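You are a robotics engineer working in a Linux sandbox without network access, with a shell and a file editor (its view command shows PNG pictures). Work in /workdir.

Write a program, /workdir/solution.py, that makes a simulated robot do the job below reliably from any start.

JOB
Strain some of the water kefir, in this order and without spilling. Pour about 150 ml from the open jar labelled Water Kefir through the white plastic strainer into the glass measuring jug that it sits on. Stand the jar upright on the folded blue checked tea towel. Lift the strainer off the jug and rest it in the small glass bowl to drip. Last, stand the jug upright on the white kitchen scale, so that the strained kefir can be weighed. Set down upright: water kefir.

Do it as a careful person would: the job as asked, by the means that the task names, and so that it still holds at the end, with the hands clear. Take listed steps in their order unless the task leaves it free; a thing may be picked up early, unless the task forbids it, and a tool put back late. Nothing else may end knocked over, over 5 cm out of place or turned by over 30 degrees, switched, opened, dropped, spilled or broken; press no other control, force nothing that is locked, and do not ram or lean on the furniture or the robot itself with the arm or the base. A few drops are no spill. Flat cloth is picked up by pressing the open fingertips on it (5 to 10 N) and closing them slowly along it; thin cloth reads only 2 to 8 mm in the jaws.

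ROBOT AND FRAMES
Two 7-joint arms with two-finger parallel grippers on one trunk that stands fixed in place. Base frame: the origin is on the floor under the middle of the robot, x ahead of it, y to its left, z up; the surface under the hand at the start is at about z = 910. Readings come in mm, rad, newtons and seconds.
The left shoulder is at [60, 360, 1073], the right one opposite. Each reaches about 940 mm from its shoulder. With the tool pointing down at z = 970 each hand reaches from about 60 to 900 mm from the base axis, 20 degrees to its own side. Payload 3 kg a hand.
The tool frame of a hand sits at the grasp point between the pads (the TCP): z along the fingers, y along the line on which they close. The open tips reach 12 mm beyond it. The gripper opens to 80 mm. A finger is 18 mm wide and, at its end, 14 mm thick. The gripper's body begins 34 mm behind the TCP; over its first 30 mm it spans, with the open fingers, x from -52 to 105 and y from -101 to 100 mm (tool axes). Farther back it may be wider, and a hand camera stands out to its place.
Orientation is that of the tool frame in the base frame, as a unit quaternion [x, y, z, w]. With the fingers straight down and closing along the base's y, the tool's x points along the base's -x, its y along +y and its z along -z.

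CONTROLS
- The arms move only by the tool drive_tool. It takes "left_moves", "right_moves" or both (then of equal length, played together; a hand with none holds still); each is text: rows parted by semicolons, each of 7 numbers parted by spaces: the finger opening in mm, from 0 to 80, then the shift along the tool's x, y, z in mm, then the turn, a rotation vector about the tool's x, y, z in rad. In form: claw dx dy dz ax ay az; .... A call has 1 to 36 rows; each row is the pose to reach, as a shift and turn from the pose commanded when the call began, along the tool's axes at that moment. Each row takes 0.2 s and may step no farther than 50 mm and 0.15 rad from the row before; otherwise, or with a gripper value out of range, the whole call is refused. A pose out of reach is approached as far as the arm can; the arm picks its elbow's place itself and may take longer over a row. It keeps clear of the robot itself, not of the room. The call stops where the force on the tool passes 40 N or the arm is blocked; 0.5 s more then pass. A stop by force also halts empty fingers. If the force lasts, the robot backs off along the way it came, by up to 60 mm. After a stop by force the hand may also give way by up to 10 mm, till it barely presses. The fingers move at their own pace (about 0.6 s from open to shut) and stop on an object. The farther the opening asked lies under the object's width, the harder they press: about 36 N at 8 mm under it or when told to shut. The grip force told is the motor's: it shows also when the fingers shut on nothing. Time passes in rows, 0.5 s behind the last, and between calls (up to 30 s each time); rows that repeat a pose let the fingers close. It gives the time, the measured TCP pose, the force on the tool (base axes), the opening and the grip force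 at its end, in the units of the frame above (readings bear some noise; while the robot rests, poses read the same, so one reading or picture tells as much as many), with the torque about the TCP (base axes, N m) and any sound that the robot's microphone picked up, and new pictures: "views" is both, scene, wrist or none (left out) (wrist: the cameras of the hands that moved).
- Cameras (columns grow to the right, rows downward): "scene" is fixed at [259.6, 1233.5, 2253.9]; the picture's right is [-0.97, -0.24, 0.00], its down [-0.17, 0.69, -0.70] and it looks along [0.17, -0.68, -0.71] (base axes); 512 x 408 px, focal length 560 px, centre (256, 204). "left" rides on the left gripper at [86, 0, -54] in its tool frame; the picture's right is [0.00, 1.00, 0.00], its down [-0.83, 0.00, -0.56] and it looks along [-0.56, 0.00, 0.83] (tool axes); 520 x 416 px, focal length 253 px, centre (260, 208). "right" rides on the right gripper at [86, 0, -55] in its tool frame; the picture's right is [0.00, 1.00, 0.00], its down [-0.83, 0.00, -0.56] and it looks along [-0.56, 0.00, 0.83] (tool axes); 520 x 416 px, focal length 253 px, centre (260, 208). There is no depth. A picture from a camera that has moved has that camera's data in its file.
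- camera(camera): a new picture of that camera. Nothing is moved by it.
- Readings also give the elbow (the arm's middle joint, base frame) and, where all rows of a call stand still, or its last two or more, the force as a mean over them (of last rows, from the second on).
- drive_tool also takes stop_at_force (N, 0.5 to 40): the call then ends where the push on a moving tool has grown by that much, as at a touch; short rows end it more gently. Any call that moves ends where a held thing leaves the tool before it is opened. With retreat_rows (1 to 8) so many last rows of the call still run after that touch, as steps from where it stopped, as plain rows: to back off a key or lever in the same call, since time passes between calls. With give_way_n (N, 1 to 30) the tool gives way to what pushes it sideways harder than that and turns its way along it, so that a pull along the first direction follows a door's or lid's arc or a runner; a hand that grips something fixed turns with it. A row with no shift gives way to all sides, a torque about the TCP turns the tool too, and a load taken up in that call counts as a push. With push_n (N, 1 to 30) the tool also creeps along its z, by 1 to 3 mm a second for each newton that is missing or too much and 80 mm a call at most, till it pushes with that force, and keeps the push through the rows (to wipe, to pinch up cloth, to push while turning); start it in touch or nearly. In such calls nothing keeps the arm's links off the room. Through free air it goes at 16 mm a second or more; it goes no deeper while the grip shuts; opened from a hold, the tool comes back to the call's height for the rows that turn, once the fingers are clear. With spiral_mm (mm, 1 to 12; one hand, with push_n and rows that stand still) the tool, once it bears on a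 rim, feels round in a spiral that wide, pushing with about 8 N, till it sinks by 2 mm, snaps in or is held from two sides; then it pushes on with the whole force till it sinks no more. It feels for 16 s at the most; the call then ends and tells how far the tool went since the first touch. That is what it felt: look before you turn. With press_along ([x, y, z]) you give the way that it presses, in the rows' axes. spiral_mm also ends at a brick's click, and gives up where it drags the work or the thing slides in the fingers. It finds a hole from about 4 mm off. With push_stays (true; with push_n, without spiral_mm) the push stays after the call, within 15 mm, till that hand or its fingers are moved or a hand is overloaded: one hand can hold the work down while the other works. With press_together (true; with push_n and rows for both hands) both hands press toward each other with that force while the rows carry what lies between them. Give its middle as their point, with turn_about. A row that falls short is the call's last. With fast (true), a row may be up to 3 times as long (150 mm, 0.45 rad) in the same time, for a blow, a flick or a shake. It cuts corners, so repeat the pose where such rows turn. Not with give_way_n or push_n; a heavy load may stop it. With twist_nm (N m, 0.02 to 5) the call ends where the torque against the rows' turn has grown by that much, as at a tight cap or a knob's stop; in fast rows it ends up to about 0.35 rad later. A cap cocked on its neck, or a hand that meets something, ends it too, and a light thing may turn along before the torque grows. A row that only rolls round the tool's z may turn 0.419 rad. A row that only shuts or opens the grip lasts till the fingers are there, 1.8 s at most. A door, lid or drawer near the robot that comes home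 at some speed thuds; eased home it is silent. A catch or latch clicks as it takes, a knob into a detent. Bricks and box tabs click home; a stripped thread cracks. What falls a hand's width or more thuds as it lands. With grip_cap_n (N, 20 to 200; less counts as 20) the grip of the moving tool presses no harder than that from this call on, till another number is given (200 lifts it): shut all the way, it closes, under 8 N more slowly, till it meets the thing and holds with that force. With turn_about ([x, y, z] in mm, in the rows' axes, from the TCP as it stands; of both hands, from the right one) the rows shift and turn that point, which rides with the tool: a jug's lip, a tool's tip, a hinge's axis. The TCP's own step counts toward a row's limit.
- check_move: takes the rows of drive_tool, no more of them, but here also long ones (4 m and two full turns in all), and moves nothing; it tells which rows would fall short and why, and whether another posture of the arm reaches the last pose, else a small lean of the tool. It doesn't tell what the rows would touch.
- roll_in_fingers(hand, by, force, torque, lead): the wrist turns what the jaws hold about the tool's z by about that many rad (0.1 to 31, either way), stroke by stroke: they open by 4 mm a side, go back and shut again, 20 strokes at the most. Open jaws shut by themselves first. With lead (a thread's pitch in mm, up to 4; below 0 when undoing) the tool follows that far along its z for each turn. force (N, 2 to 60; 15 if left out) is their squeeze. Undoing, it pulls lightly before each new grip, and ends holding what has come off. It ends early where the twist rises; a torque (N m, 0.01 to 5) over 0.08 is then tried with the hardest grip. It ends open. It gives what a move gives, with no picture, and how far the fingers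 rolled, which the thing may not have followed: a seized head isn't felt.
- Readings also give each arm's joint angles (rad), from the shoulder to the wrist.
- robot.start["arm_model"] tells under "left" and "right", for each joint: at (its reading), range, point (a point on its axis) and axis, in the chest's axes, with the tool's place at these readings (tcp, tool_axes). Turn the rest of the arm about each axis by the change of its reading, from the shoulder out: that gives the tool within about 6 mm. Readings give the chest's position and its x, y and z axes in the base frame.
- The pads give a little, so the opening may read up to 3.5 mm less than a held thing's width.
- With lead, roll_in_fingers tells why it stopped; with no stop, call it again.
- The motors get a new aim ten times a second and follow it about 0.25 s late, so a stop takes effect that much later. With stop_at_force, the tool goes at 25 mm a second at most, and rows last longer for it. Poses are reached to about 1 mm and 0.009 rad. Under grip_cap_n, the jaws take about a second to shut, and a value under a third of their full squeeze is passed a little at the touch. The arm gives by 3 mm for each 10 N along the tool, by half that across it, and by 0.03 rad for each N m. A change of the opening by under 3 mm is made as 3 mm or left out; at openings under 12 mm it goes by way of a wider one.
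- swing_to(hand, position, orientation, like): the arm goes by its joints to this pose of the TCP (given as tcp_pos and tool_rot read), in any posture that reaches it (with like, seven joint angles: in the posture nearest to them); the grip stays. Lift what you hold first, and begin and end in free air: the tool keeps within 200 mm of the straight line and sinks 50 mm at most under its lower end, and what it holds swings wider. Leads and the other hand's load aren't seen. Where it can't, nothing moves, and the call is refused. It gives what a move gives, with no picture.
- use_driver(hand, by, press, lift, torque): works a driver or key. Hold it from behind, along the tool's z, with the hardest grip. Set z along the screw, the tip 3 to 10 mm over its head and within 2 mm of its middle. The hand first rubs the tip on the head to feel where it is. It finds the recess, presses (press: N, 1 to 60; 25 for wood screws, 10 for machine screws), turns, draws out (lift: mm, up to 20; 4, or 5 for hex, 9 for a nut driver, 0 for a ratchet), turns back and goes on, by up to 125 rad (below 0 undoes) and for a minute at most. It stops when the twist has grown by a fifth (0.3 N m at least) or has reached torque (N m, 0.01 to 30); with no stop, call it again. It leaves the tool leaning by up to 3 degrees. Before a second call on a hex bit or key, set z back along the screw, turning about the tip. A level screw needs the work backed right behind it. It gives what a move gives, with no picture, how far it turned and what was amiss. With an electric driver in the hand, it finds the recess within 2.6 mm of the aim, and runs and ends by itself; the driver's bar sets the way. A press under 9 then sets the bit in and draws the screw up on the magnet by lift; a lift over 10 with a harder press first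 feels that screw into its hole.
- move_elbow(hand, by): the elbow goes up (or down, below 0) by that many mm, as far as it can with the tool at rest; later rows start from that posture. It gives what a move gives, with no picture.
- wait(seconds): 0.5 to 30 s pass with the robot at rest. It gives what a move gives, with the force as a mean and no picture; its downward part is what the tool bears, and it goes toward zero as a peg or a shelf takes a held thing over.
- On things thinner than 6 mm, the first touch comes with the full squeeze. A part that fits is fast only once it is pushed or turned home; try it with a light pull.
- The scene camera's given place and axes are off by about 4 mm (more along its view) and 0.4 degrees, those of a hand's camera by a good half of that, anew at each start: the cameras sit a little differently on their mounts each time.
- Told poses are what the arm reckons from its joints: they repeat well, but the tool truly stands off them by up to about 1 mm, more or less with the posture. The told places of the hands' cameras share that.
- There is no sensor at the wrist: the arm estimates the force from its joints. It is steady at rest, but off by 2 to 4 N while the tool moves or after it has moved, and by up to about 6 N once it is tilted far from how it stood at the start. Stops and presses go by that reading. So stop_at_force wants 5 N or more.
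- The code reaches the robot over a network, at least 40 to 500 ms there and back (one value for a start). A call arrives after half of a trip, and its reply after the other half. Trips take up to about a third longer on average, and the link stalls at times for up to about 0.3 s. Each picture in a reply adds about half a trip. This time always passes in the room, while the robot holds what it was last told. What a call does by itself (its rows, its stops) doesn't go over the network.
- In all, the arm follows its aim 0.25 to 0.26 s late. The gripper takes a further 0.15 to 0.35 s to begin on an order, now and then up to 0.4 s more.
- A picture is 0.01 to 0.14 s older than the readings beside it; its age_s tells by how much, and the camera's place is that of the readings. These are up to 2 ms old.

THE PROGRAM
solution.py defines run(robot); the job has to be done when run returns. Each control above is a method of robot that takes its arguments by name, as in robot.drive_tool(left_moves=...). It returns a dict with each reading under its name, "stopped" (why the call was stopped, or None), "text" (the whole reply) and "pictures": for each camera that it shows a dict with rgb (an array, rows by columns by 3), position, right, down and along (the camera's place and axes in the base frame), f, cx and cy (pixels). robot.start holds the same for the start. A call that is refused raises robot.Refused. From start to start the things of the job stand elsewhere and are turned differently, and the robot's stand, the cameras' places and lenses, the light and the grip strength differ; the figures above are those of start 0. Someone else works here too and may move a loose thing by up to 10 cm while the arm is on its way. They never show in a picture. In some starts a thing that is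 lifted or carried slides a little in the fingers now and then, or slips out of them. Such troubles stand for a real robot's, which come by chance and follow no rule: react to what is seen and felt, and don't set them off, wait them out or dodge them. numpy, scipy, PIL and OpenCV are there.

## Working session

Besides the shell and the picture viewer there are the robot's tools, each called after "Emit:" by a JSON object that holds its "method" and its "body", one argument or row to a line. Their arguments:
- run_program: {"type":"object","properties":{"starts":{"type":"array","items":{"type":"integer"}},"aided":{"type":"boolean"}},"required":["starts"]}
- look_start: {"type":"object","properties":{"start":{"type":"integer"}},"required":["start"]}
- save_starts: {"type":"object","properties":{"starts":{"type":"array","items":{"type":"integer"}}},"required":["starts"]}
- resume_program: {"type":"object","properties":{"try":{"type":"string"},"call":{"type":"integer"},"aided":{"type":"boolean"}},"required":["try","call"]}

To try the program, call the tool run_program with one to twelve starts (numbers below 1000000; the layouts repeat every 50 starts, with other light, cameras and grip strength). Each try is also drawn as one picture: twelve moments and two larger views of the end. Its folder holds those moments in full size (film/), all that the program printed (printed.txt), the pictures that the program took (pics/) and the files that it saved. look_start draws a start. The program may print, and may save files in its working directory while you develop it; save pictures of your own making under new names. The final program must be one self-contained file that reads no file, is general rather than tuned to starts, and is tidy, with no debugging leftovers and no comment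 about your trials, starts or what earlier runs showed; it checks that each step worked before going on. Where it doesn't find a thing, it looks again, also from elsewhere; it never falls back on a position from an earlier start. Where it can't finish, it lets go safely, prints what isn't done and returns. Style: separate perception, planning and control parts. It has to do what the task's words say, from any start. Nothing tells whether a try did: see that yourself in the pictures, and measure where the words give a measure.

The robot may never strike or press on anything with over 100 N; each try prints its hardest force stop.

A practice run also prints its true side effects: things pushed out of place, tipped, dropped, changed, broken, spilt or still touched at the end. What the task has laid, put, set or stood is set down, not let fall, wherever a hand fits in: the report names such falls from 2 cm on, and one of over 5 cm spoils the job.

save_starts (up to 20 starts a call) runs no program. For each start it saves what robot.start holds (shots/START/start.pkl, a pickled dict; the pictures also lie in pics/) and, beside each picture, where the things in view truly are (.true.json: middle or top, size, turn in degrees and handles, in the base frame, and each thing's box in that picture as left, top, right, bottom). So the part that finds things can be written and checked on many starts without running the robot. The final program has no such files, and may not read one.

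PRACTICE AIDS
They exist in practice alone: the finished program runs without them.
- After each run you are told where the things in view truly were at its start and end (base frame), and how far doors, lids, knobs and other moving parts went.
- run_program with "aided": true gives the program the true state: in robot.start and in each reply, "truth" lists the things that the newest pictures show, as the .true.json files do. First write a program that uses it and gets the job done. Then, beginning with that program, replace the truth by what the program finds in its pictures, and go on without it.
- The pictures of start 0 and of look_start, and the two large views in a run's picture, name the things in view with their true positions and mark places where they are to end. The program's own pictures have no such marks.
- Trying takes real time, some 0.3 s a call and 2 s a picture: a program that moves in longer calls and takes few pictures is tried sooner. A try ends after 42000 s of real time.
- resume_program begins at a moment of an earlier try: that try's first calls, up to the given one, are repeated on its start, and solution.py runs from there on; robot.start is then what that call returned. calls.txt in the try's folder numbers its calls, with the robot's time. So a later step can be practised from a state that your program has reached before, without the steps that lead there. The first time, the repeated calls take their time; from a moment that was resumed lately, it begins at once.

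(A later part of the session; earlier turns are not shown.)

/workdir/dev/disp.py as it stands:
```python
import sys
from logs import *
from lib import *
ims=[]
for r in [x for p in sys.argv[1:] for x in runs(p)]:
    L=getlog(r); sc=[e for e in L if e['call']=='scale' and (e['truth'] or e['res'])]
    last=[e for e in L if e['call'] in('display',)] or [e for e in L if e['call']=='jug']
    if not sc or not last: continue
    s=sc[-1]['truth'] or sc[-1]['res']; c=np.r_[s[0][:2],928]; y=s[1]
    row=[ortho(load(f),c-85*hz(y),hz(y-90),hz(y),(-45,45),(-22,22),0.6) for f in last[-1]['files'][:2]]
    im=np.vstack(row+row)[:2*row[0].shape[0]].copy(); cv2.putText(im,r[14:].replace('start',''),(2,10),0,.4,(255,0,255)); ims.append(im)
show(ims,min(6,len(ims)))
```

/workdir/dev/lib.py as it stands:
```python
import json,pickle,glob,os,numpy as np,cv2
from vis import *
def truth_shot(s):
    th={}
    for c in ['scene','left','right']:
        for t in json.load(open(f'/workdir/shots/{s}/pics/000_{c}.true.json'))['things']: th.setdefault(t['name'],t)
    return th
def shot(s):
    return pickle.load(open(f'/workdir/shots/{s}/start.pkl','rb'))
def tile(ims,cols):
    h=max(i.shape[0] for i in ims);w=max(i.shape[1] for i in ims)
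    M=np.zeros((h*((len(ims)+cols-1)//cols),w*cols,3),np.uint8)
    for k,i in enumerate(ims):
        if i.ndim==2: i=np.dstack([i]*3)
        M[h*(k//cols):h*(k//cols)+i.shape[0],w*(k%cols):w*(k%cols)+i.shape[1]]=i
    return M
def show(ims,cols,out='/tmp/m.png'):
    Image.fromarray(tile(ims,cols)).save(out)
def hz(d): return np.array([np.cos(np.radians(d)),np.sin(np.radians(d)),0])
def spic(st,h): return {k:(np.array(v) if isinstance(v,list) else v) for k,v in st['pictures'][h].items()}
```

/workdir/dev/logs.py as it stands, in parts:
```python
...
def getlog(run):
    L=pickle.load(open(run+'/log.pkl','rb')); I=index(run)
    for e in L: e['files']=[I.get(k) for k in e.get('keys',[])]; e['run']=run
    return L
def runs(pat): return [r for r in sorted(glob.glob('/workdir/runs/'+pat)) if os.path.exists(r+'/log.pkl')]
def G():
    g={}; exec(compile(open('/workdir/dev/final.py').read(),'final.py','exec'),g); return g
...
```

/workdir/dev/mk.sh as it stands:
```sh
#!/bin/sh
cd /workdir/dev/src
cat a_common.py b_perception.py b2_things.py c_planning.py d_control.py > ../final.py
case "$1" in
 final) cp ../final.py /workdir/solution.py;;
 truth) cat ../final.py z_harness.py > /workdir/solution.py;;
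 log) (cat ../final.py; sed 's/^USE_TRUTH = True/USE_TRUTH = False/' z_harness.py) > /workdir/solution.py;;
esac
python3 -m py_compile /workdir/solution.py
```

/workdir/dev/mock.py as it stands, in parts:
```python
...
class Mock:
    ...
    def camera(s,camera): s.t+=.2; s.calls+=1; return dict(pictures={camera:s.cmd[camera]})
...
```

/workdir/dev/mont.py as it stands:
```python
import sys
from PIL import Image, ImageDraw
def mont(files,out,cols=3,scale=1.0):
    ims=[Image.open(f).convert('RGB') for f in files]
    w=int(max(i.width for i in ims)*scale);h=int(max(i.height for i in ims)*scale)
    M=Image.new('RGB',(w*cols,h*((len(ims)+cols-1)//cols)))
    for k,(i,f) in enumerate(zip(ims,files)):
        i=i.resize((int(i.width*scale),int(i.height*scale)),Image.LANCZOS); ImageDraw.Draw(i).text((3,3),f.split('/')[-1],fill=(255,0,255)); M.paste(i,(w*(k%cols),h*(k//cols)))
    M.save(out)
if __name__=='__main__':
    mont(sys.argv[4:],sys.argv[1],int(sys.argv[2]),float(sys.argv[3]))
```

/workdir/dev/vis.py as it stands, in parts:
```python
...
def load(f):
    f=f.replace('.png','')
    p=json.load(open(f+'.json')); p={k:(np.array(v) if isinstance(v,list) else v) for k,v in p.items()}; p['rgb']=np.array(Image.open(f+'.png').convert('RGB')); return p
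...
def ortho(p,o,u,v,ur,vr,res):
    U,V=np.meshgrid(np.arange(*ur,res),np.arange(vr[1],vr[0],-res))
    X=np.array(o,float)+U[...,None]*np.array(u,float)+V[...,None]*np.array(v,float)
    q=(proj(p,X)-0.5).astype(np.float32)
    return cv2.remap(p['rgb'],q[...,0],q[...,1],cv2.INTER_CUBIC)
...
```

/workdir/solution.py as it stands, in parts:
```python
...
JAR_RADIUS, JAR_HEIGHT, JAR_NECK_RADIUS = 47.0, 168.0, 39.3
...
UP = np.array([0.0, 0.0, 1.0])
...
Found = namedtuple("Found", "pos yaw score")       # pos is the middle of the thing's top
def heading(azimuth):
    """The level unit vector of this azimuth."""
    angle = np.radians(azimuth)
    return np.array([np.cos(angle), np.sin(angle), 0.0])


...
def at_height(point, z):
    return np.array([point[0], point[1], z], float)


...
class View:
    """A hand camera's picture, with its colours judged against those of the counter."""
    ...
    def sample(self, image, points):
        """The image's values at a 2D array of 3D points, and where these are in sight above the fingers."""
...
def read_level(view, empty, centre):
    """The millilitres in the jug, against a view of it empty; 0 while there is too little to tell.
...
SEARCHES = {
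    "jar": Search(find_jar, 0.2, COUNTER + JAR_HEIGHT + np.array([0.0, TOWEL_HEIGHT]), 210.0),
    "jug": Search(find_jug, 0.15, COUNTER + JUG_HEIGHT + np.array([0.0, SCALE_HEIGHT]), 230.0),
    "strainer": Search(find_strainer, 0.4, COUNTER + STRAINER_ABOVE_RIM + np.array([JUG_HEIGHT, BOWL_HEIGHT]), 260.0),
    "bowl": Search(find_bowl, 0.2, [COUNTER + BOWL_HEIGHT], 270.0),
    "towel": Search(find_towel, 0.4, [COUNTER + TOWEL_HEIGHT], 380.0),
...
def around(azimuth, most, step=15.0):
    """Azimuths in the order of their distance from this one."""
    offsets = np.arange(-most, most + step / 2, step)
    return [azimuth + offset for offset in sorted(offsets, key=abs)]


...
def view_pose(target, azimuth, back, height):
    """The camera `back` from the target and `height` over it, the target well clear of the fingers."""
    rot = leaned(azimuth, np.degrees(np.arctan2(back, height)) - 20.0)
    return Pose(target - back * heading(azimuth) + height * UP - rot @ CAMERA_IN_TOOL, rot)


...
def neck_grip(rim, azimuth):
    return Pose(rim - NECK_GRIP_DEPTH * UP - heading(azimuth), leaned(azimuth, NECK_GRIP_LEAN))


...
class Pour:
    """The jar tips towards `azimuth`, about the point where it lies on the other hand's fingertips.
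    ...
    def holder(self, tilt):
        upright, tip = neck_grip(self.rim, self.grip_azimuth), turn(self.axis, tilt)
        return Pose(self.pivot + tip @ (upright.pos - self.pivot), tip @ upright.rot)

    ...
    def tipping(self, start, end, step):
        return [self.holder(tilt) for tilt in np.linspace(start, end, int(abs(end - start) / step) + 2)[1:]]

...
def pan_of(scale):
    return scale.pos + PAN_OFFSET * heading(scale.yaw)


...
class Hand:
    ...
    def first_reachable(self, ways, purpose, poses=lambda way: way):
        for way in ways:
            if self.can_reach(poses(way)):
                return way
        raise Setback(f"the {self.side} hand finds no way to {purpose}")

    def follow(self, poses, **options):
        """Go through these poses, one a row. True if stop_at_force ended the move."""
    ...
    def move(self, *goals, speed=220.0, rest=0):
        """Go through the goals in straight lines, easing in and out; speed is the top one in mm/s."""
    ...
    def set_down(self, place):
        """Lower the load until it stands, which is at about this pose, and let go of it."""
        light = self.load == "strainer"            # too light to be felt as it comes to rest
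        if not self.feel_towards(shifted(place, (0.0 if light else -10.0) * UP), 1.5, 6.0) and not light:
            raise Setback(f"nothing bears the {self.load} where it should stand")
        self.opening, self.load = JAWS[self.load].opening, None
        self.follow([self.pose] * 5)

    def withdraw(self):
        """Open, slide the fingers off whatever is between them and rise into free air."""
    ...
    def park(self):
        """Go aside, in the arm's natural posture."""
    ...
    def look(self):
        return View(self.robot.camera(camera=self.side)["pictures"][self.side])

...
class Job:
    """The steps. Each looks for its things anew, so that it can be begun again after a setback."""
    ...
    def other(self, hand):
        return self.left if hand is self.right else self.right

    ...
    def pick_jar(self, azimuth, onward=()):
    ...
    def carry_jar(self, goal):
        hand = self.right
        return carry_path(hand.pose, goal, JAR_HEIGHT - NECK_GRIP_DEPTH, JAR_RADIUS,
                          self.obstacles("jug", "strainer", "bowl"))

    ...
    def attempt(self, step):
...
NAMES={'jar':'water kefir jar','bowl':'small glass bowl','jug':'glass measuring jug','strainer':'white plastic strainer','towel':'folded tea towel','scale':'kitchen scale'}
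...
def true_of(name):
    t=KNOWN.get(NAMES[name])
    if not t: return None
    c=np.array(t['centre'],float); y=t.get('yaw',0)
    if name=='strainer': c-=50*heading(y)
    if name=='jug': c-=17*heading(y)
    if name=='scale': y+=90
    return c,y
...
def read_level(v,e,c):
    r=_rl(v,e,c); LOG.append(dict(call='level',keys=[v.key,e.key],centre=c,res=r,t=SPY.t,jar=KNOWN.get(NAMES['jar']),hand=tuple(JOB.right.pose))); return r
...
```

Emit:
{"method": "run_program", "body": {
  "starts": [2,3,5,7,10,11,17,24],
  "aided": true
}}

```text
start 2: the program ran to its end; ended at 394 s after 469 calls; force stops 0; side effects: spilled 7 ml or g; something was spilt; picture: runs/016_start2/film.png
truly, at the start (base frame, mm): water kefir jar middle [637.0, -128.0, 994.0], turned 87.0 degrees; glass measuring jug middle [808.0, -86.0, 958.0], turned 60.0 degrees; folded tea towel middle [502.0, -422.0, 918.0], turned 113.0 degrees; white plastic strainer middle [841.0, -135.0, 996.0], turned -40.0 degrees; small glass bowl middle [724.0, 284.0, 939.0], turned -120.0 degrees; kitchen scale pan top [470.0, 178.0, 928.0], turned 0.0 degrees; kitchen scale middle [470.0, 160.0, 919.0], turned 0.0 degrees; kitchen scale tare button middle [525.0, 74.0, 929.0], slid to -0.0 (shut 0.0, open 2.0); cotton string middle [792.0, -275.0, 911.0]
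truly, at the end (base frame, mm): water kefir jar middle [500.0, -421.0, 1011.0], turned 84.0 degrees; glass measuring jug middle [475.0, 190.0, 976.0], turned 51.0 degrees; folded tea towel middle [502.0, -422.0, 918.0], turned 113.0 degrees; white plastic strainer middle [736.0, 230.0, 964.0], turned -80.0 degrees; small glass bowl middle [724.0, 284.0, 939.0], turned -120.0 degrees
truly, parts that move: kitchen scale tare button slides from 0 (shut) to 2 (open) mm: -0 at the start, -0 to -0 on the way, -0 at the end; dial turns from 0 (shut) to 355 (open) degrees: 0 at the start, 0 to 0 on the way, 0 at the end; kettle lid turns from 0 (shut) to 82 (open) degrees: -0 at the start, -0 to -0 on the way, -0 at the end; kettle switch turns from 0 (shut) to 14 (open) degrees: 0 at the start, 0 to 0 on the way, 0 at the end
poured 141
Done.

start 3: the program ran to its end; ended at 286 s after 242 calls; force stops 0; side effects: none; picture: runs/016_start3/film.png
truly, at the start (base frame, mm): water kefir jar middle [563.0, 189.0, 994.0], turned -93.0 degrees; glass measuring jug middle [708.0, 14.0, 958.0], turned 60.0 degrees; folded tea towel middle [315.0, -265.0, 918.0], turned 28.0 degrees; white plastic strainer middle [741.0, -35.0, 996.0], turned -40.0 degrees; small glass bowl middle [578.0, 407.0, 939.0], turned 176.0 degrees; kitchen scale pan top [370.0, 278.0, 928.0], turned 0.0 degrees; kitchen scale middle [370.0, 260.0, 919.0], turned 0.0 degrees; kitchen scale tare button middle [425.0, 174.0, 929.0], slid to -0.0 (shut 0.0, open 2.0); dial middle [560.0, 640.0, 958.0], turned to 0.0 degrees (shut 0.0, open 355.0)
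truly, at the end (base frame, mm): water kefir jar middle [309.0, -262.0, 1011.0], turned -138.0 degrees; glass measuring jug middle [371.0, 296.0, 976.0], turned 61.0 degrees; folded tea towel middle [316.0, -265.0, 918.0], turned 28.0 degrees; white plastic strainer middle [595.0, 360.0, 958.0], turned -70.0 degrees; small glass bowl middle [578.0, 407.0, 939.0], turned 176.0 degrees; kitchen scale pan top [370.0, 278.0, 928.0], turned 0.0 degrees; wooden spoon middle [320.0, -700.0, 918.0], turned -90.0 degrees
truly, parts that move: kitchen scale tare button slides from 0 (shut) to 2 (open) mm: -0 at the start, -0 to -0 on the way, -0 at the end; dial turns from 0 (shut) to 355 (open) degrees: 0 at the start, 0 to 0 on the way, 0 at the end; kettle switch turns from 0 (shut) to 14 (open) degrees: 0 at the start, 0 to 0 on the way, 0 at the end; kettle lid turns from 0 (shut) to 82 (open) degrees: -0 at the start, -0 to -0 on the way, -0 at the end
poured 161
Done.

start 5: the program ran to its end; ended at 376 s after 254 calls; force stops 0; side effects: spilled 8 ml or g; something was spilt; picture: runs/016_start5/film.png
truly, at the start (base frame, mm): water kefir jar middle [328.0, -34.0, 994.0], turned 39.0 degrees; glass measuring jug middle [658.0, -36.0, 958.0], turned 60.0 degrees; folded tea towel middle [367.0, -238.0, 918.0], turned 22.0 degrees; white plastic strainer middle [691.0, -85.0, 996.0], turned -40.0 degrees; small glass bowl middle [663.0, 389.0, 939.0], turned 32.0 degrees; kitchen scale pan top [320.0, 228.0, 928.0], turned 0.0 degrees; kitchen scale middle [320.0, 210.0, 919.0], turned 0.0 degrees; kitchen scale tare button middle [375.0, 124.0, 929.0], slid to -0.0 (shut 0.0, open 2.0); cotton string middle [642.0, -224.0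, 911.0]; dial middle [510.0, 590.0, 958.0], turned to 0.0 degrees (shut 0.0, open 355.0); white jar lid middle [840.0, 310.0, 1073.0], turned -82.0 degrees; kitchen timer middle [510.0, 590.0, 927.0], turned -80.0 degrees
truly, at the end (base frame, mm): water kefir jar middle [367.0, -239.0, 1011.0], turned 51.0 degrees; glass measuring jug middle [319.0, 244.0, 976.0], turned 57.0 degrees; folded tea towel middle [368.0, -237.0, 918.0], turned 22.0 degrees; white plastic strainer middle [629.0, 350.0, 958.0], turned -132.0 degrees; small glass bowl middle [663.0, 389.0, 939.0], turned 32.0 degrees; dial middle [510.0, 590.0, 958.0], turned to 0.0 degrees (shut 0.0, open 355.0); kitchen timer middle [510.0, 590.0, 927.0], turned -80.0 degrees; kettle lid middle [721.0, 655.0, 1125.0], turned to -0.0 degrees (shut 0.0, open 82.0)
truly, parts that move: kitchen scale tare button slides from 0 (shut) to 2 (open) mm: -0 at the start, -0 to -0 on the way, -0 at the end; dial turns from 0 (shut) to 355 (open) degrees: 0 at the start, 0 to 0 on the way, 0 at the end; kettle lid turns from 0 (shut) to 82 (open) degrees: -0 at the start, -0 to -0 on the way, -0 at the end; kettle switch turns from 0 (shut) to 14 (open) degrees: 0 at the start, 0 to 0 on the way, 0 at the end
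Setback: the jar slipped out of the fingers
poured 153
Done.

start 7: the program ran to its end; ended at 308 s after 250 calls; force stops 0; side effects: none; picture: runs/016_start7/film.png
truly, at the start (base frame, mm): water kefir jar middle [584.0, 209.0, 994.0], turned 149.0 degrees; glass measuring jug middle [708.0, 14.0, 958.0], turned 60.0 degrees; folded tea towel middle [366.0, -360.0, 918.0], turned 48.0 degrees; white plastic strainer middle [741.0, -35.0, 996.0], turned -40.0 degrees; small glass bowl middle [665.0, 427.0, 939.0], turned 90.0 degrees; kitchen scale pan top [370.0, 278.0, 928.0], turned 0.0 degrees; cotton string middle [692.0, -175.0, 911.0]; muslin jar cover middle [630.0, -340.0, 910.0], its own corners [[535.0, -278.0, 910.0], [568.0, -435.0, 910.0], [725.0, -402.0, 910.0], [692.0, -245.0, 910.0]], 100% lying open; kitchen scale tare button middle [425.0, 174.0, 929.0], slid to -0.0 (shut 0.0, open 2.0); kitchen scale middle [370.0, 260.0, 919.0], turned 0.0 degrees; white jar lid middle [890.0, 360.0, 1073.0], turned -82.0 degrees
truly, at the end (base frame, mm): water kefir jar middle [366.0, -361.0, 1011.0], turned -160.0 degrees; glass measuring jug middle [382.0, 291.0, 976.0], turned 57.0 degrees; folded tea towel middle [367.0, -359.0, 918.0], turned 48.0 degrees; white plastic strainer middle [631.0, 386.0, 964.0], turned -131.0 degrees; small glass bowl middle [665.0, 427.0, 939.0], turned 90.0 degrees; kitchen scale pan top [370.0, 278.0, 928.0], turned 0.0 degrees; wooden spoon middle [320.0, -700.0, 918.0], turned -90.0 degrees
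truly, parts that move: kitchen scale tare button slides from 0 (shut) to 2 (open) mm: -0 at the start, -0 to -0 on the way, -0 at the end; dial turns from 0 (shut) to 355 (open) degrees: 0 at the start, 0 to 0 on the way, 0 at the end; kettle switch turns from 0 (shut) to 14 (open) degrees: 0 at the start, 0 to 0 on the way, 0 at the end
poured 147
Done.

start 10: the program ran to its end; ended at 326 s after 283 calls; force stops 0; side effects: none; picture: runs/016_start10/film.png
truly, at the start (base frame, mm): water kefir jar middle [663.0, 240.0, 994.0], turned 92.0 degrees; glass measuring jug middle [758.0, 64.0, 958.0], turned 60.0 degrees; folded tea towel middle [373.0, -67.0, 918.0], turned -157.0 degrees; white plastic strainer middle [791.0, 15.0, 996.0], turned -40.0 degrees; small glass bowl middle [759.0, 410.0, 939.0], turned 43.0 degrees; kitchen scale pan top [420.0, 328.0, 928.0], turned 0.0 degrees; kitchen scale middle [420.0, 310.0, 919.0], turned 0.0 degrees; kitchen scale tare button middle [475.0, 224.0, 929.0], slid to -0.0 (shut 0.0, open 2.0)
truly, at the end (base frame, mm): water kefir jar middle [375.0, -67.0, 1011.0], turned 88.0 degrees; glass measuring jug middle [415.0, 344.0, 976.0], turned 87.0 degrees; folded tea towel middle [373.0, -67.0, 918.0], turned -157.0 degrees; white plastic strainer middle [726.0, 368.0, 964.0], turned -130.0 degrees; small glass bowl middle [759.0, 410.0, 939.0], turned 43.0 degrees; wooden spoon middle [370.0, -650.0, 918.0], turned -90.0 degrees; kitchen scale middle [420.0, 310.0, 919.0], turned 0.0 degrees
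truly, parts that move: kitchen scale tare button slides from 0 (shut) to 2 (open) mm: -0 at the start, -0 to -0 on the way, -0 at the end; kettle switch turns from 0 (shut) to 14 (open) degrees: 0 at the start, 0 to 0 on the way, 0 at the end; dial turns from 0 (shut) to 355 (open) degrees: 0 at the start, 0 to 0 on the way, 0 at the end; kettle lid turns from 0 (shut) to 82 (open) degrees: -0 at the start, -0 to -0 on the way, -0 at the end
poured 151
Done.

start 11: the program ran to its end; ended at 391 s after 335 calls; force stops 0; side effects: none; picture: runs/016_start11/film.png
truly, at the start (base frame, mm): water kefir jar middle [397.0, -164.0, 994.0], turned -73.0 degrees; glass measuring jug middle [708.0, -86.0, 958.0], turned 60.0 degrees; folded tea towel middle [350.0, -361.0, 918.0], turned -178.0 degrees; white plastic strainer middle [741.0, -135.0, 996.0], turned -40.0 degrees; small glass bowl middle [714.0, 154.0, 939.0], turned 149.0 degrees; kitchen scale pan top [370.0, 178.0, 928.0], turned 0.0 degrees; kitchen scale tare button middle [425.0, 74.0, 929.0], slid to -0.0 (shut 0.0, open 2.0); kitchen scale middle [370.0, 160.0, 919.0], turned 0.0 degrees; white jar lid middle [890.0, 260.0, 1073.0], turned -82.0 degrees; cotton string middle [692.0, -274.0, 911.0]; muslin jar cover middle [630.0, -440.0, 910.0], its own corners [[535.0, -378.0, 910.0], [568.0, -535.0, 910.0], [725.0, -502.0, 910.0], [692.0, -345.0, 910.0]], 100% lying open
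truly, at the end (base frame, mm): water kefir jar middle [350.0, -365.0, 1011.0], turned -138.0 degrees; glass measuring jug middle [374.0, 193.0, 976.0], turned 56.0 degrees; folded tea towel middle [350.0, -360.0, 918.0], turned -179.0 degrees; white plastic strainer middle [665.0, 136.0, 958.0], turned -160.0 degrees; small glass bowl middle [714.0, 154.0, 939.0], turned 149.0 degrees; dial middle [560.0, 540.0, 958.0], turned to 0.0 degrees (shut 0.0, open 355.0); kitchen timer middle [560.0, 540.0, 927.0], turned -80.0 degrees
truly, parts that move: kitchen scale tare button slides from 0 (shut) to 2 (open) mm: -0 at the start, -0 to -0 on the way, -0 at the end; kettle lid turns from 0 (shut) to 82 (open) degrees: -0 at the start, -0 to -0 on the way, -0 at the end; dial turns from 0 (shut) to 355 (open) degrees: 0 at the start, 0 to 0 on the way, 0 at the end; kettle switch turns from 0 (shut) to 14 (open) degrees: 0 at the start, 0 to 0 on the way, 0 at the end
Setback: the jar has slid in the fingers
poured 154
Setback: the jar has slid in the fingers
Done.

start 17: the program ran to its end; ended at 329 s after 246 calls; force stops 0; side effects: none; picture: runs/016_start17/film.png
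truly, at the start (base frame, mm): water kefir jar middle [529.0, -93.0, 994.0], turned -12.0 degrees; glass measuring jug middle [758.0, 14.0, 958.0], turned 60.0 degrees; folded tea towel middle [369.0, -313.0, 918.0], turned 172.0 degrees; white plastic strainer middle [791.0, -35.0, 996.0], turned -40.0 degrees; small glass bowl middle [665.0, 470.0, 939.0], turned 14.0 degrees; kitchen scale pan top [420.0, 278.0, 928.0], turned 0.0 degrees; kitchen scale middle [420.0, 260.0, 919.0], turned 0.0 degrees; kitchen scale tare button middle [475.0, 174.0, 929.0], slid to -0.0 (shut 0.0, open 2.0)
truly, at the end (base frame, mm): water kefir jar middle [366.0, -314.0, 1011.0], turned -49.0 degrees; glass measuring jug middle [422.0, 294.0, 976.0], turned 58.0 degrees; folded tea towel middle [370.0, -313.0, 918.0], turned 172.0 degrees; white plastic strainer middle [647.0, 421.0, 958.0], turned -110.0 degrees; small glass bowl middle [665.0, 470.0, 939.0], turned 14.0 degrees; wooden spoon middle [370.0, -700.0, 918.0], turned -90.0 degrees
truly, parts that move: kitchen scale tare button slides from 0 (shut) to 2 (open) mm: -0 at the start, -0 to -0 on the way, -0 at the end; dial turns from 0 (shut) to 355 (open) degrees: 0 at the start, 0 to 0 on the way, 0 at the end; kettle lid turns from 0 (shut) to 82 (open) degrees: -0 at the start, -0 to -0 on the way, -0 at the end; kettle switch turns from 0 (shut) to 14 (open) degrees: 0 at the start, 0 to 0 on the way, 0 at the end
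poured 154
Done.

start 24: the program ran to its end; ended at 297 s after 230 calls; force stops 0; side effects: none; picture: runs/016_start24/film.png
truly, at the start (base frame, mm): water kefir jar middle [420.0, 64.0, 994.0], turned 146.0 degrees; glass measuring jug middle [658.0, 64.0, 958.0], turned 60.0 degrees; folded tea towel middle [325.0, -168.0, 918.0], turned 61.0 degrees; white plastic strainer middle [691.0, 15.0, 996.0], turned -40.0 degrees; small glass bowl middle [648.0, 373.0, 939.0], turned 79.0 degrees; kitchen scale pan top [320.0, 328.0, 928.0], turned 0.0 degrees; cotton string middle [642.0, -124.0, 911.0]; white jar lid middle [840.0, 410.0, 1073.0], turned -82.0 degrees; dial middle [510.0, 690.0, 958.0], turned to 0.0 degrees (shut 0.0, open 355.0); muslin jar cover middle [580.0, -290.0, 910.0], its own corners [[485.0, -228.0, 910.0], [518.0, -385.0, 910.0], [675.0, -352.0, 910.0], [642.0, -195.0, 910.0]], 100% lying open; kettle lid middle [721.0, 755.0, 1125.0], turned to -0.0 degrees (shut 0.0, open 82.0); kitchen scale middle [320.0, 310.0, 919.0], turned 0.0 degrees; kitchen timer middle [510.0, 690.0, 927.0], turned -80.0 degrees; kitchen scale tare button middle [375.0, 224.0, 929.0], slid to -0.0 (shut 0.0, open 2.0); kettle switch middle [623.0, 703.0, 948.0], turned to 0.0 degrees (shut 0.0, open 14.0)
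truly, at the end (base frame, mm): water kefir jar middle [329.0, -169.0, 1011.0], turned 138.0 degrees; glass measuring jug middle [326.0, 343.0, 976.0], turned 58.0 degrees; folded tea towel middle [325.0, -168.0, 918.0], turned 61.0 degrees; white plastic strainer middle [618.0, 334.0, 958.0], turned -130.0 degrees; small glass bowl middle [648.0, 373.0, 939.0], turned 79.0 degrees; wooden spoon middle [270.0, -650.0, 918.0], turned -90.0 degrees; kitchen scale middle [320.0, 310.0, 919.0], turned 0.0 degrees; spoon middle [530.0, -650.0, 919.0], turned 82.0 degrees
truly, parts that move: dial turns from 0 (shut) to 355 (open) degrees: 0 at the start, 0 to 0 on the way, 0 at the end; kettle lid turns from 0 (shut) to 82 (open) degrees: -0 at the start, -0 to -0 on the way, -0 at the end; kitchen scale tare button slides from 0 (shut) to 2 (open) mm: -0 at the start, -0 to -0 on the way, -0 at the end; kettle switch turns from 0 (shut) to 14 (open) degrees: 0 at the start, 0 to 0 on the way, 0 at the end
poured 158
Done.
```

```bash
cd /workdir/dev; cat > t8.py <<'EOF'
from logs import *
from lib import *
g=G(); np.set_printoptions(precision=1,suppress=True)
for r in runs(sys.argv[1]):
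    L=getlog(r); out=[]
    for e in L:
        if e['call']=='note' and e['name']=='jar' and e['truth'] and e['what'] in('closed','stand','back','over towel'):
            p,R=e['hand']; A=np.array([np.cross(R[:,1],[0,0,1]),R[:,1],[0,0,1]]); ex=p+[0,0,4.5]+A[0]
            out.append('%s%s'%(e['what'][:2],np.round(A@(np.array(e['truth']['centre'])+[0,0,84]-ex)).astype(int)))
    lv=[e for e in L if e['call']=='level']; R=lv[0]['hand'][1]
    n=[e for e in L if e.get('what')=='propped'][-1]; az=g['azimuth_of'](n['hand'][1][:,2])-45
    print(r[14:],'az%.0f'%az,' '.join(out)); print('    ',' '.join('%.0f/%s'%(e['res'],e['jar'] and e['jar']['tilt']) for e in lv))
    print('     strainer',[(e['what'],e['truth']['tilt'],e['rel'].tolist()) for e in L if e['call']=='note' and e['what']=='over bowl'],[e['raw']['tilt'] for e in L if e['call']=='strainer'][-1])
EOF
python3 t8.py '016*'; python3 disp.py '016*'
```

```text
016_start10 az-36 cl[-1  0 -1] st[ 0 -1 -3] ba[ 1  1 -3] ov[ 0  0 -2]
     0/56 0/56 0/59 0/59 0/61 0/61 0/63 0/63 0/66 0/66 0/68 0/68 0/71 0/71 0/73 68/73 78/73 88/73 92/73 107/75 127/75 136/75 139/75 146/76 153/76 151/56
     strainer [('over bowl', 4, [30.2, -0.1, 8.6])] 3
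016_start11 az-28 cl[ 4 -1  1] st[ 6  0 -4] cl[-2  0 -1] st[-1 -1 -1] ba[-2  0 -9] cl[5 0 1] ov[ 5 -1  0]
     0/56 0/56 0/59 0/59 0/61 0/61 0/63 0/63 0/66 0/66 0/68 0/68 0/70 0/70 0/73 58/73 75/73 71/73 92/75 117/75 126/75 132/75 134/75 139/76 141/76 149/76 153/76 154/56
     strainer [('over bowl', 1, [32.8, -0.1, -1.9])] 0
016_start17 az-36 cl[ 5 -1  0] st[ 6  0 -1] ba[ 0 -1 -1] ov[ 2 -1 -2]
     0/59 0/59 0/61 0/61 0/63 0/63 0/66 0/66 0/68 0/68 0/71 0/71 82/73 75/73 83/73 90/73 100/73 102/73 110/75 127/75 144/75 144/75 154/59
     strainer [('over bowl', 0, [29.8, 0.4, -0.5])] 1
016_start2 az-40 cl[ 0  0 -1] st[0 0 0] ba[-1 -1 -1] ov[-1  0 -3]
     0/56 0/56 0/58 0/58 0/60 0/60 0/63 0/63 0/65 0/65 0/67 0/67 0/69 0/69 0/72 46/72 48/72 51/74 90/74 95/74 104/74 112/74 117/74 119/74 124/76 134/76 141/76 136/76 141/76 147/76 149/76 141/56 141/56
     strainer [('over bowl', 4, [-18.1, -0.3, 24.1])] 3
016_start24 az-36 cl[ 5  0 -2] st[ 5  0 -2] ba[ 4  1 -4] ov[ 6  0 -3]
     0/57 0/57 0/59 0/59 0/61 0/61 0/64 0/64 0/66 0/66 0/69 0/69 0/71 0/71 68/73 80/73 90/73 92/73 115/76 131/76 137/76 144/76 147/76 158/57
     strainer [('over bowl', 0, [36.4, 0.2, 5.5])] 0
016_start3 az-36 cl[-1  1  0] st[ 0  1 -2] ba[-5  1 -2] ov[-4  0 -1]
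     0/59 0/59 0/61 0/61 0/63 0/63 0/66 0/66 0/68 0/68 0/70 0/70 39/73 83/73 68/73 78/73 88/73 87/73 95/75 126/75 127/75 139/76 147/76 153/76 161/59
     strainer [('over bowl', 0, [30.0, -0.4, 1.4])] 0
016_start5 az-36 cl[ 8  0 -1] cl[ 9 -1  0] st[11  1  0] ba[ 4  1 -6] ov[ 5 -1 -5]
     0/58 0/58 0/60 0/60 0/63 0/63 0/65 0/65 0/68 0/68 0/70 0/70 0/72 55/72 65/72 68/72 76/75 98/75 117/75 117/75 127/76 141/76 149/76 159/76 153/58
     strainer [('over bowl', 1, [29.1, -0.1, 0.1])] 0
016_start7 az-36 cl[ 2  1 -2] st[ 3  1 -1] ba[ 0  1 -2] ov[ 1  0 -7]
     0/58 0/58 0/60 0/60 0/62 0/62 0/65 0/65 0/67 0/67 0/70 0/70 0/72 48/72 55/72 58/72 73/74 90/74 107/74 110/74 120/76 137/76 144/76 158/76 147/57 147/57
     strainer [('over bowl', 1, [31.0, 1.3, 2.7])] 3
```

View /tmp/m.png

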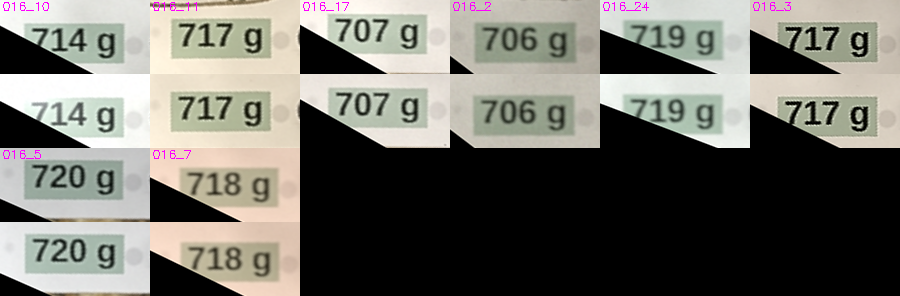

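```bash
cd /workdir/dev; python3 -c "
from logs import *
import mont
fs=[]
for r,ks in (('016_start2',(13,17,22,28)),('016_start5',(13,17,21,23))):
    L=[e for e in getlog('/workdir/runs/'+r) if e['call']=='level']
    fs+=[L[k]['files'][0] for k in ks]
mont.mont(fs,'/tmp/m.png',4,.72)"; grep -v '^truly' ../runs/016_start2/printed.txt | head; ls ../runs/016_start2
```

```text
poured 141
Done.
calls.txt
film
film.png
idx.pkl
log.pkl
pics
printed.txt
solution.py
```

View /tmp/m.png

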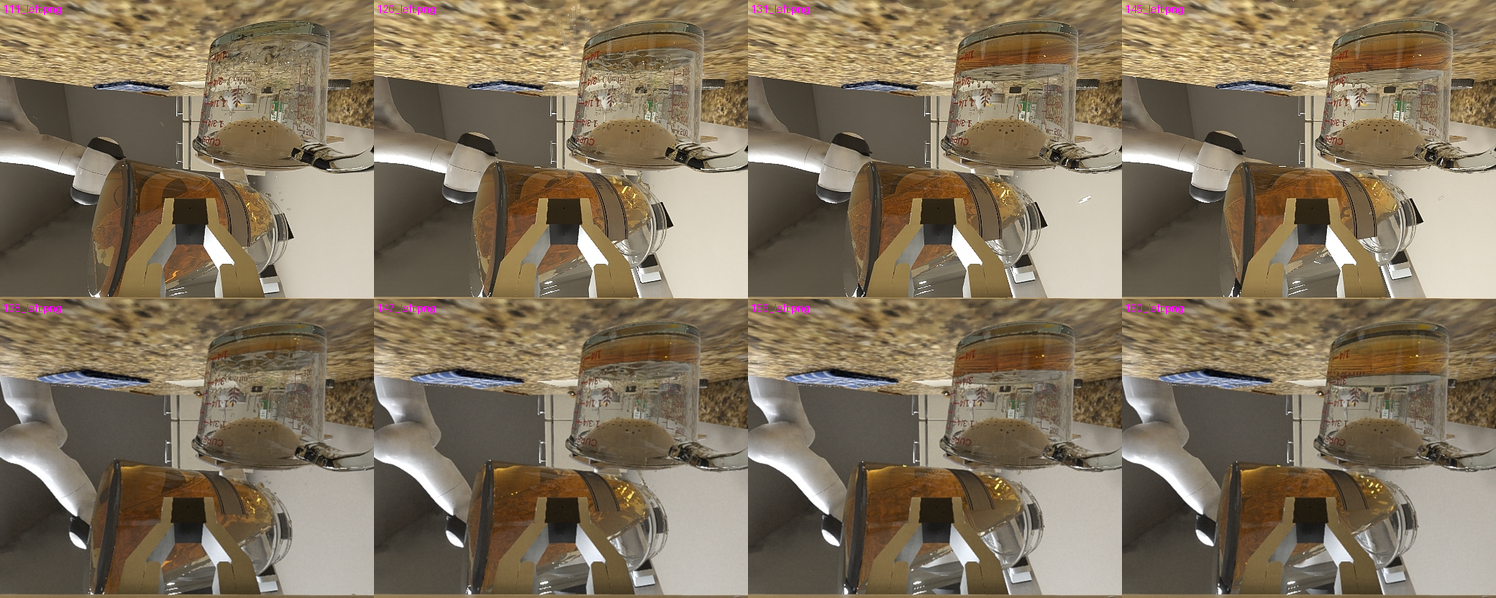

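```bash
cd /workdir/dev; cat > t9.py <<'EOF'
from logs import *
from lib import *
ims=[]
for r in [x for p in sys.argv[1:] for x in runs(p)]:
    L=[e for e in getlog(r) if e['call']=='level']; k=next(i for i,e in enumerate(L) if e['res']>0)
    fr=[load(e['files'][0])['rgb'].astype(np.float32) for e in L[k-3:-1]]
    med=np.median(fr,axis=0); reg=[]
    gm=cv2.GaussianBlur(med.mean(2),(0,0),1); mask=np.zeros(gm.shape,np.uint8); mask[:210]=1
    for f in fr:
        W=np.eye(2,3,dtype=np.float32); _,W=cv2.findTransformECC(gm,cv2.GaussianBlur(f.mean(2),(0,0),1),W,cv2.MOTION_AFFINE,(3,30,1e-4),mask,1)
        reg.append(cv2.warpAffine(f,W,gm.shape[::-1],flags=cv2.INTER_LINEAR|cv2.WARP_INVERSE_MAP)); reg[-1]*=med[:200].mean()/reg[-1][:200].mean()
    med=np.median(reg,axis=0); D=np.max([np.abs(cv2.GaussianBlur(f-med,(0,0),.7)).max(2) for f in reg],axis=0)
    im=med*.6; im[...,2]+=np.clip((D-10)*12,0,255); im=np.clip(im,0,255).astype(np.uint8)[::-1,::-1][110:,20:380].copy(); cv2.putText(im,r[14:],(2,12),0,.45,(255,0,255)); ims.append(im)
show(ims,4)
EOF
python3 t9.py '016*'
```

```text
(no output)
```

View /tmp/m.png

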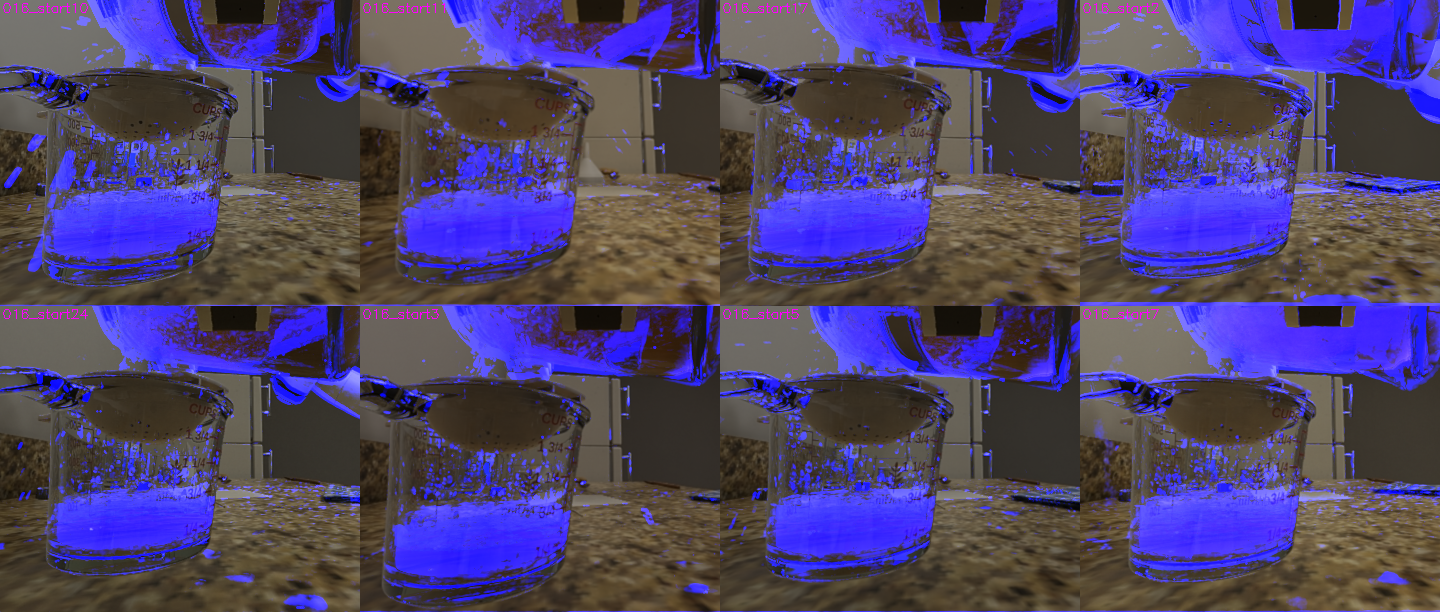

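```bash
cd /workdir/dev; cat > t10.py <<'EOF'
from logs import *
from lib import *
ims=[]
for r in [x for p in sys.argv[1:] for x in runs(p)]:
    L=getlog(r); e1=[e for e in L if e['call']=='strainer' and e['by']=='locate'][0]; J=[e for e in L if e['call']=='jug']; c=J[0]['truth'][0]
    for f in (e1['files'][1],J[0]['files'][1],J[0]['files'][0]):
        ims.append(ortho(load(f),[c[0],c[1],910],[0,-1,0],[1,0,0],(-190,170),(-170,150),.75))
show(ims,3)
EOF
python3 t10.py 016_start2 016_start5
```

```text
(no output)
```

View /tmp/m.png

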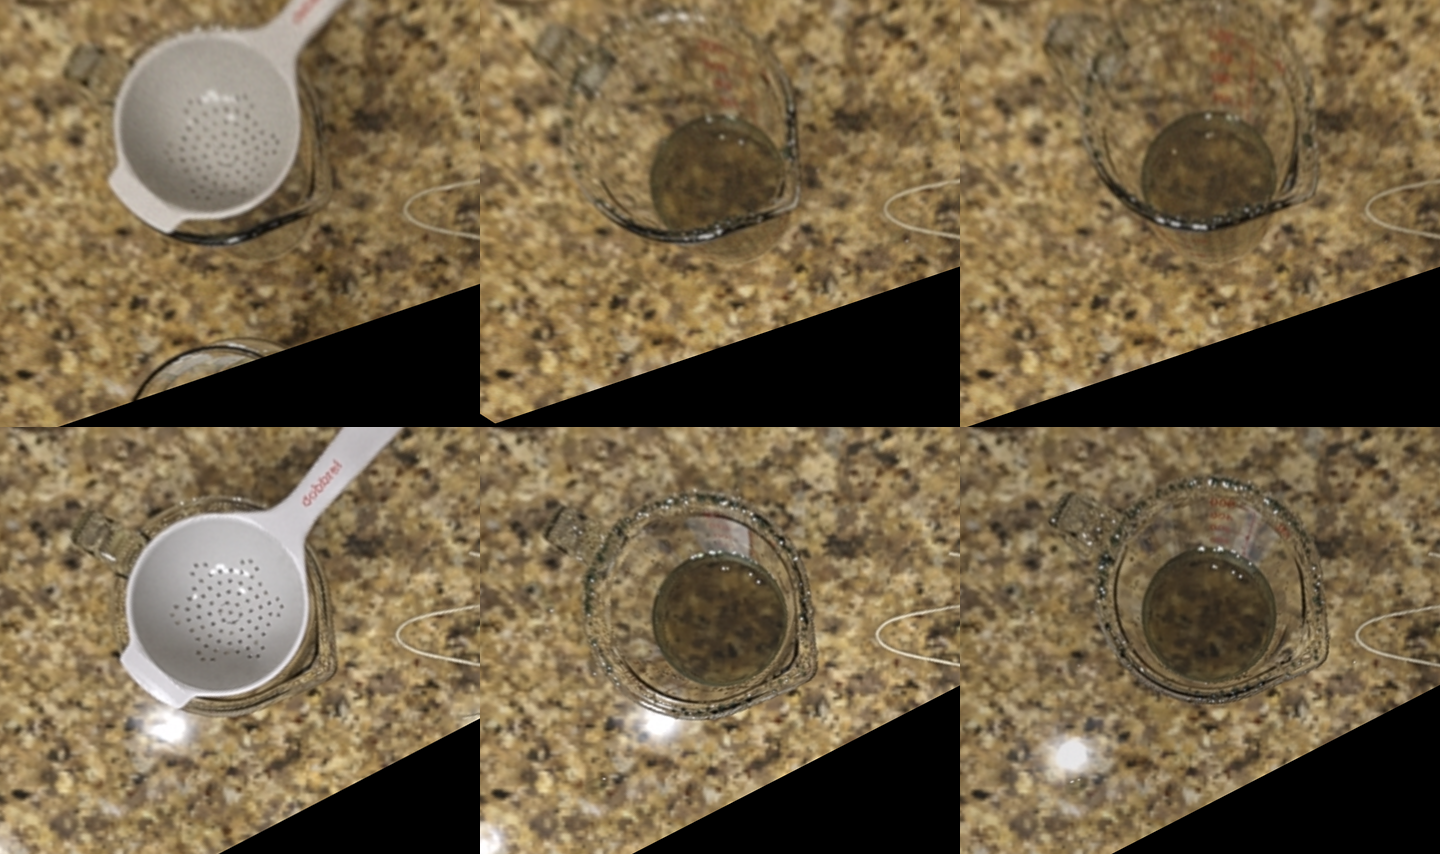

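```bash
cd /workdir/dev; cat > x_harness.py <<'EOF'

# ---------------------------------------------------------------- mass balance experiment
def _refresh(job,names):
    job.robot.camera(camera='scene')
    for n in names:
        tr=true_of(n)
        if tr:
            z=tr[0][2]+{'jar':84,'bowl':30,'jug':48,'strainer':17,'towel':9,'scale':9}[n]
            job.things[n]=Found(at_height(tr[0],min(SEARCHES[n].heights,key=lambda h:abs(h-z))),tr[1],1.0)
def _locate(self,name,hand):
    self.other(hand).park(); hand.withdraw(); _refresh(self,[name]); return self.things[name],[]
Job.locate=_locate
Job.watch=lambda self,name,*a: self.things[name]
Job.confirm=lambda self,name,v: self.things[name]
Job.note=lambda *a:None
Job.check_jar_grip=lambda s:None
find_jug_handle=lambda *a:60.0
def _display(job,tag):
    h=job.right; sc=job.things['scale']; h.withdraw()
    h.move(view_pose(sc.pos-85*heading(sc.yaw),60.0,90.0,340.0),rest=3)
    p=job.robot.camera(camera='right')['pictures']['right']; v=View(p)
    U,W=np.meshgrid(np.arange(-45,45,.6),np.arange(22,-22,-.6))
    X=sc.pos-85*heading(sc.yaw)+U[...,None]*heading(sc.yaw-90)+W[...,None]*heading(sc.yaw)
    cv2.imwrite('w_%s.png'%tag,v.sample(np.asarray(p['rgb'])[...,::-1].copy(),X)[0])
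def _weigh_jar(job,tag):
    h=job.right
    if not h.load: job.pick_jar(20.0)
    rim=pan_of(job.things['scale'])+JAR_HEIGHT*UP
    az=h.first_reachable(around(45.0,90.0),'w',lambda w:job.carry_jar(neck_grip(rim-10*UP,w)))
    h.move(*job.carry_jar(neck_grip(rim,az))[:2],speed=140.0); h.set_down(neck_grip(rim,az)); _display(job,tag)
    job.things['jar']=Found(rim,0,1)
SEARCHES['jar']=SEARCHES['jar']._replace(heights=[1078.,1096.])
_pi=Pour.__init__
def _pinit(self,strainer,azimuth):
    _pi(self,strainer+(VAR[0]-22)*heading(azimuth)+(VAR[1]-54)*UP,azimuth); self.strainer=strainer
Pour.__init__=_pinit
_tip=Job.tip_jar
def _tipx(self,plan):
    mode=VAR[2]; h=self.right; t0=h.time
    if mode=='slow': _tip(self,plan)
    else:
        step,stop=mode; tilt=62.0; h.follow(plan.tipping(0,tilt,3.0)); out=[]
        while tilt<82:
            ml=read_level(self.left.look(),self.empty_jug,plan.strainer); out.append('%.0f/%.1f'%(ml,h.time-t0))
            if ml>stop: break
            h.follow([plan.holder(tilt+step/2),plan.holder(tilt+step)]); tilt+=step
        h.follow(plan.tipping(tilt,0,4.0)); self.poured=read_level(self.left.look(),self.empty_jug,plan.strainer); print(tilt,' '.join(out[-6:]))
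Job.tip_jar=_tipx
def _run(robot):
    global VAR
    job=Job(robot); _refresh(job,list(NAMES)); VAR=VARS[tuple(int(v) for v in KNOWN[NAMES['jar']]['centre'][:2])]; print(VAR)
    for step in (lambda:_weigh_jar(job,'0'),job.pour,lambda:_weigh_jar(job,'1'),job.stand_jar,job.rest_strainer,job.weigh_jug,lambda:_display(job,'2')):
        if not job.attempt(step): print('failed'); return
EOF
cat > mkx.py <<'EOF'
import sys
from lib import truth_shot
V=eval(sys.argv[1]); D={tuple(int(v) for v in truth_shot(s%50)['water kefir jar']['centre'][:2]):v for s,v in V.items()}
import os; os.system('./mk.sh truth')
open('/workdir/solution.py','a').write(open('x_harness.py').read()+'VARS=%r\n'%D); print(list(V))
EOF
cat > wx.py <<'EOF'
import sys,glob
from lib import *
ims=[]
for r in sorted(glob.glob('/workdir/runs/'+sys.argv[1])):
    row=[cv2.imread(r+'/w_%d.png'%k) for k in range(3)]; row=[np.zeros((74,150,3),np.uint8) if x is None else x[...,::-1] for x in row]
    im=np.vstack([x[14:62] for x in row]).copy(); cv2.putText(im,r[14:].replace('start',''),(2,9),0,.35,(255,0,255)); ims.append(im)
show(ims,min(8,len(ims)))
EOF
python3 mkx.py "{0:(22,54,'slow'),3:(22,54,(2.4,90)),7:(8,48,'slow'),24:(22,46,'slow')}"; python3 -m py_compile ../solution.py
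```

```text
[0, 3, 7, 24]
```

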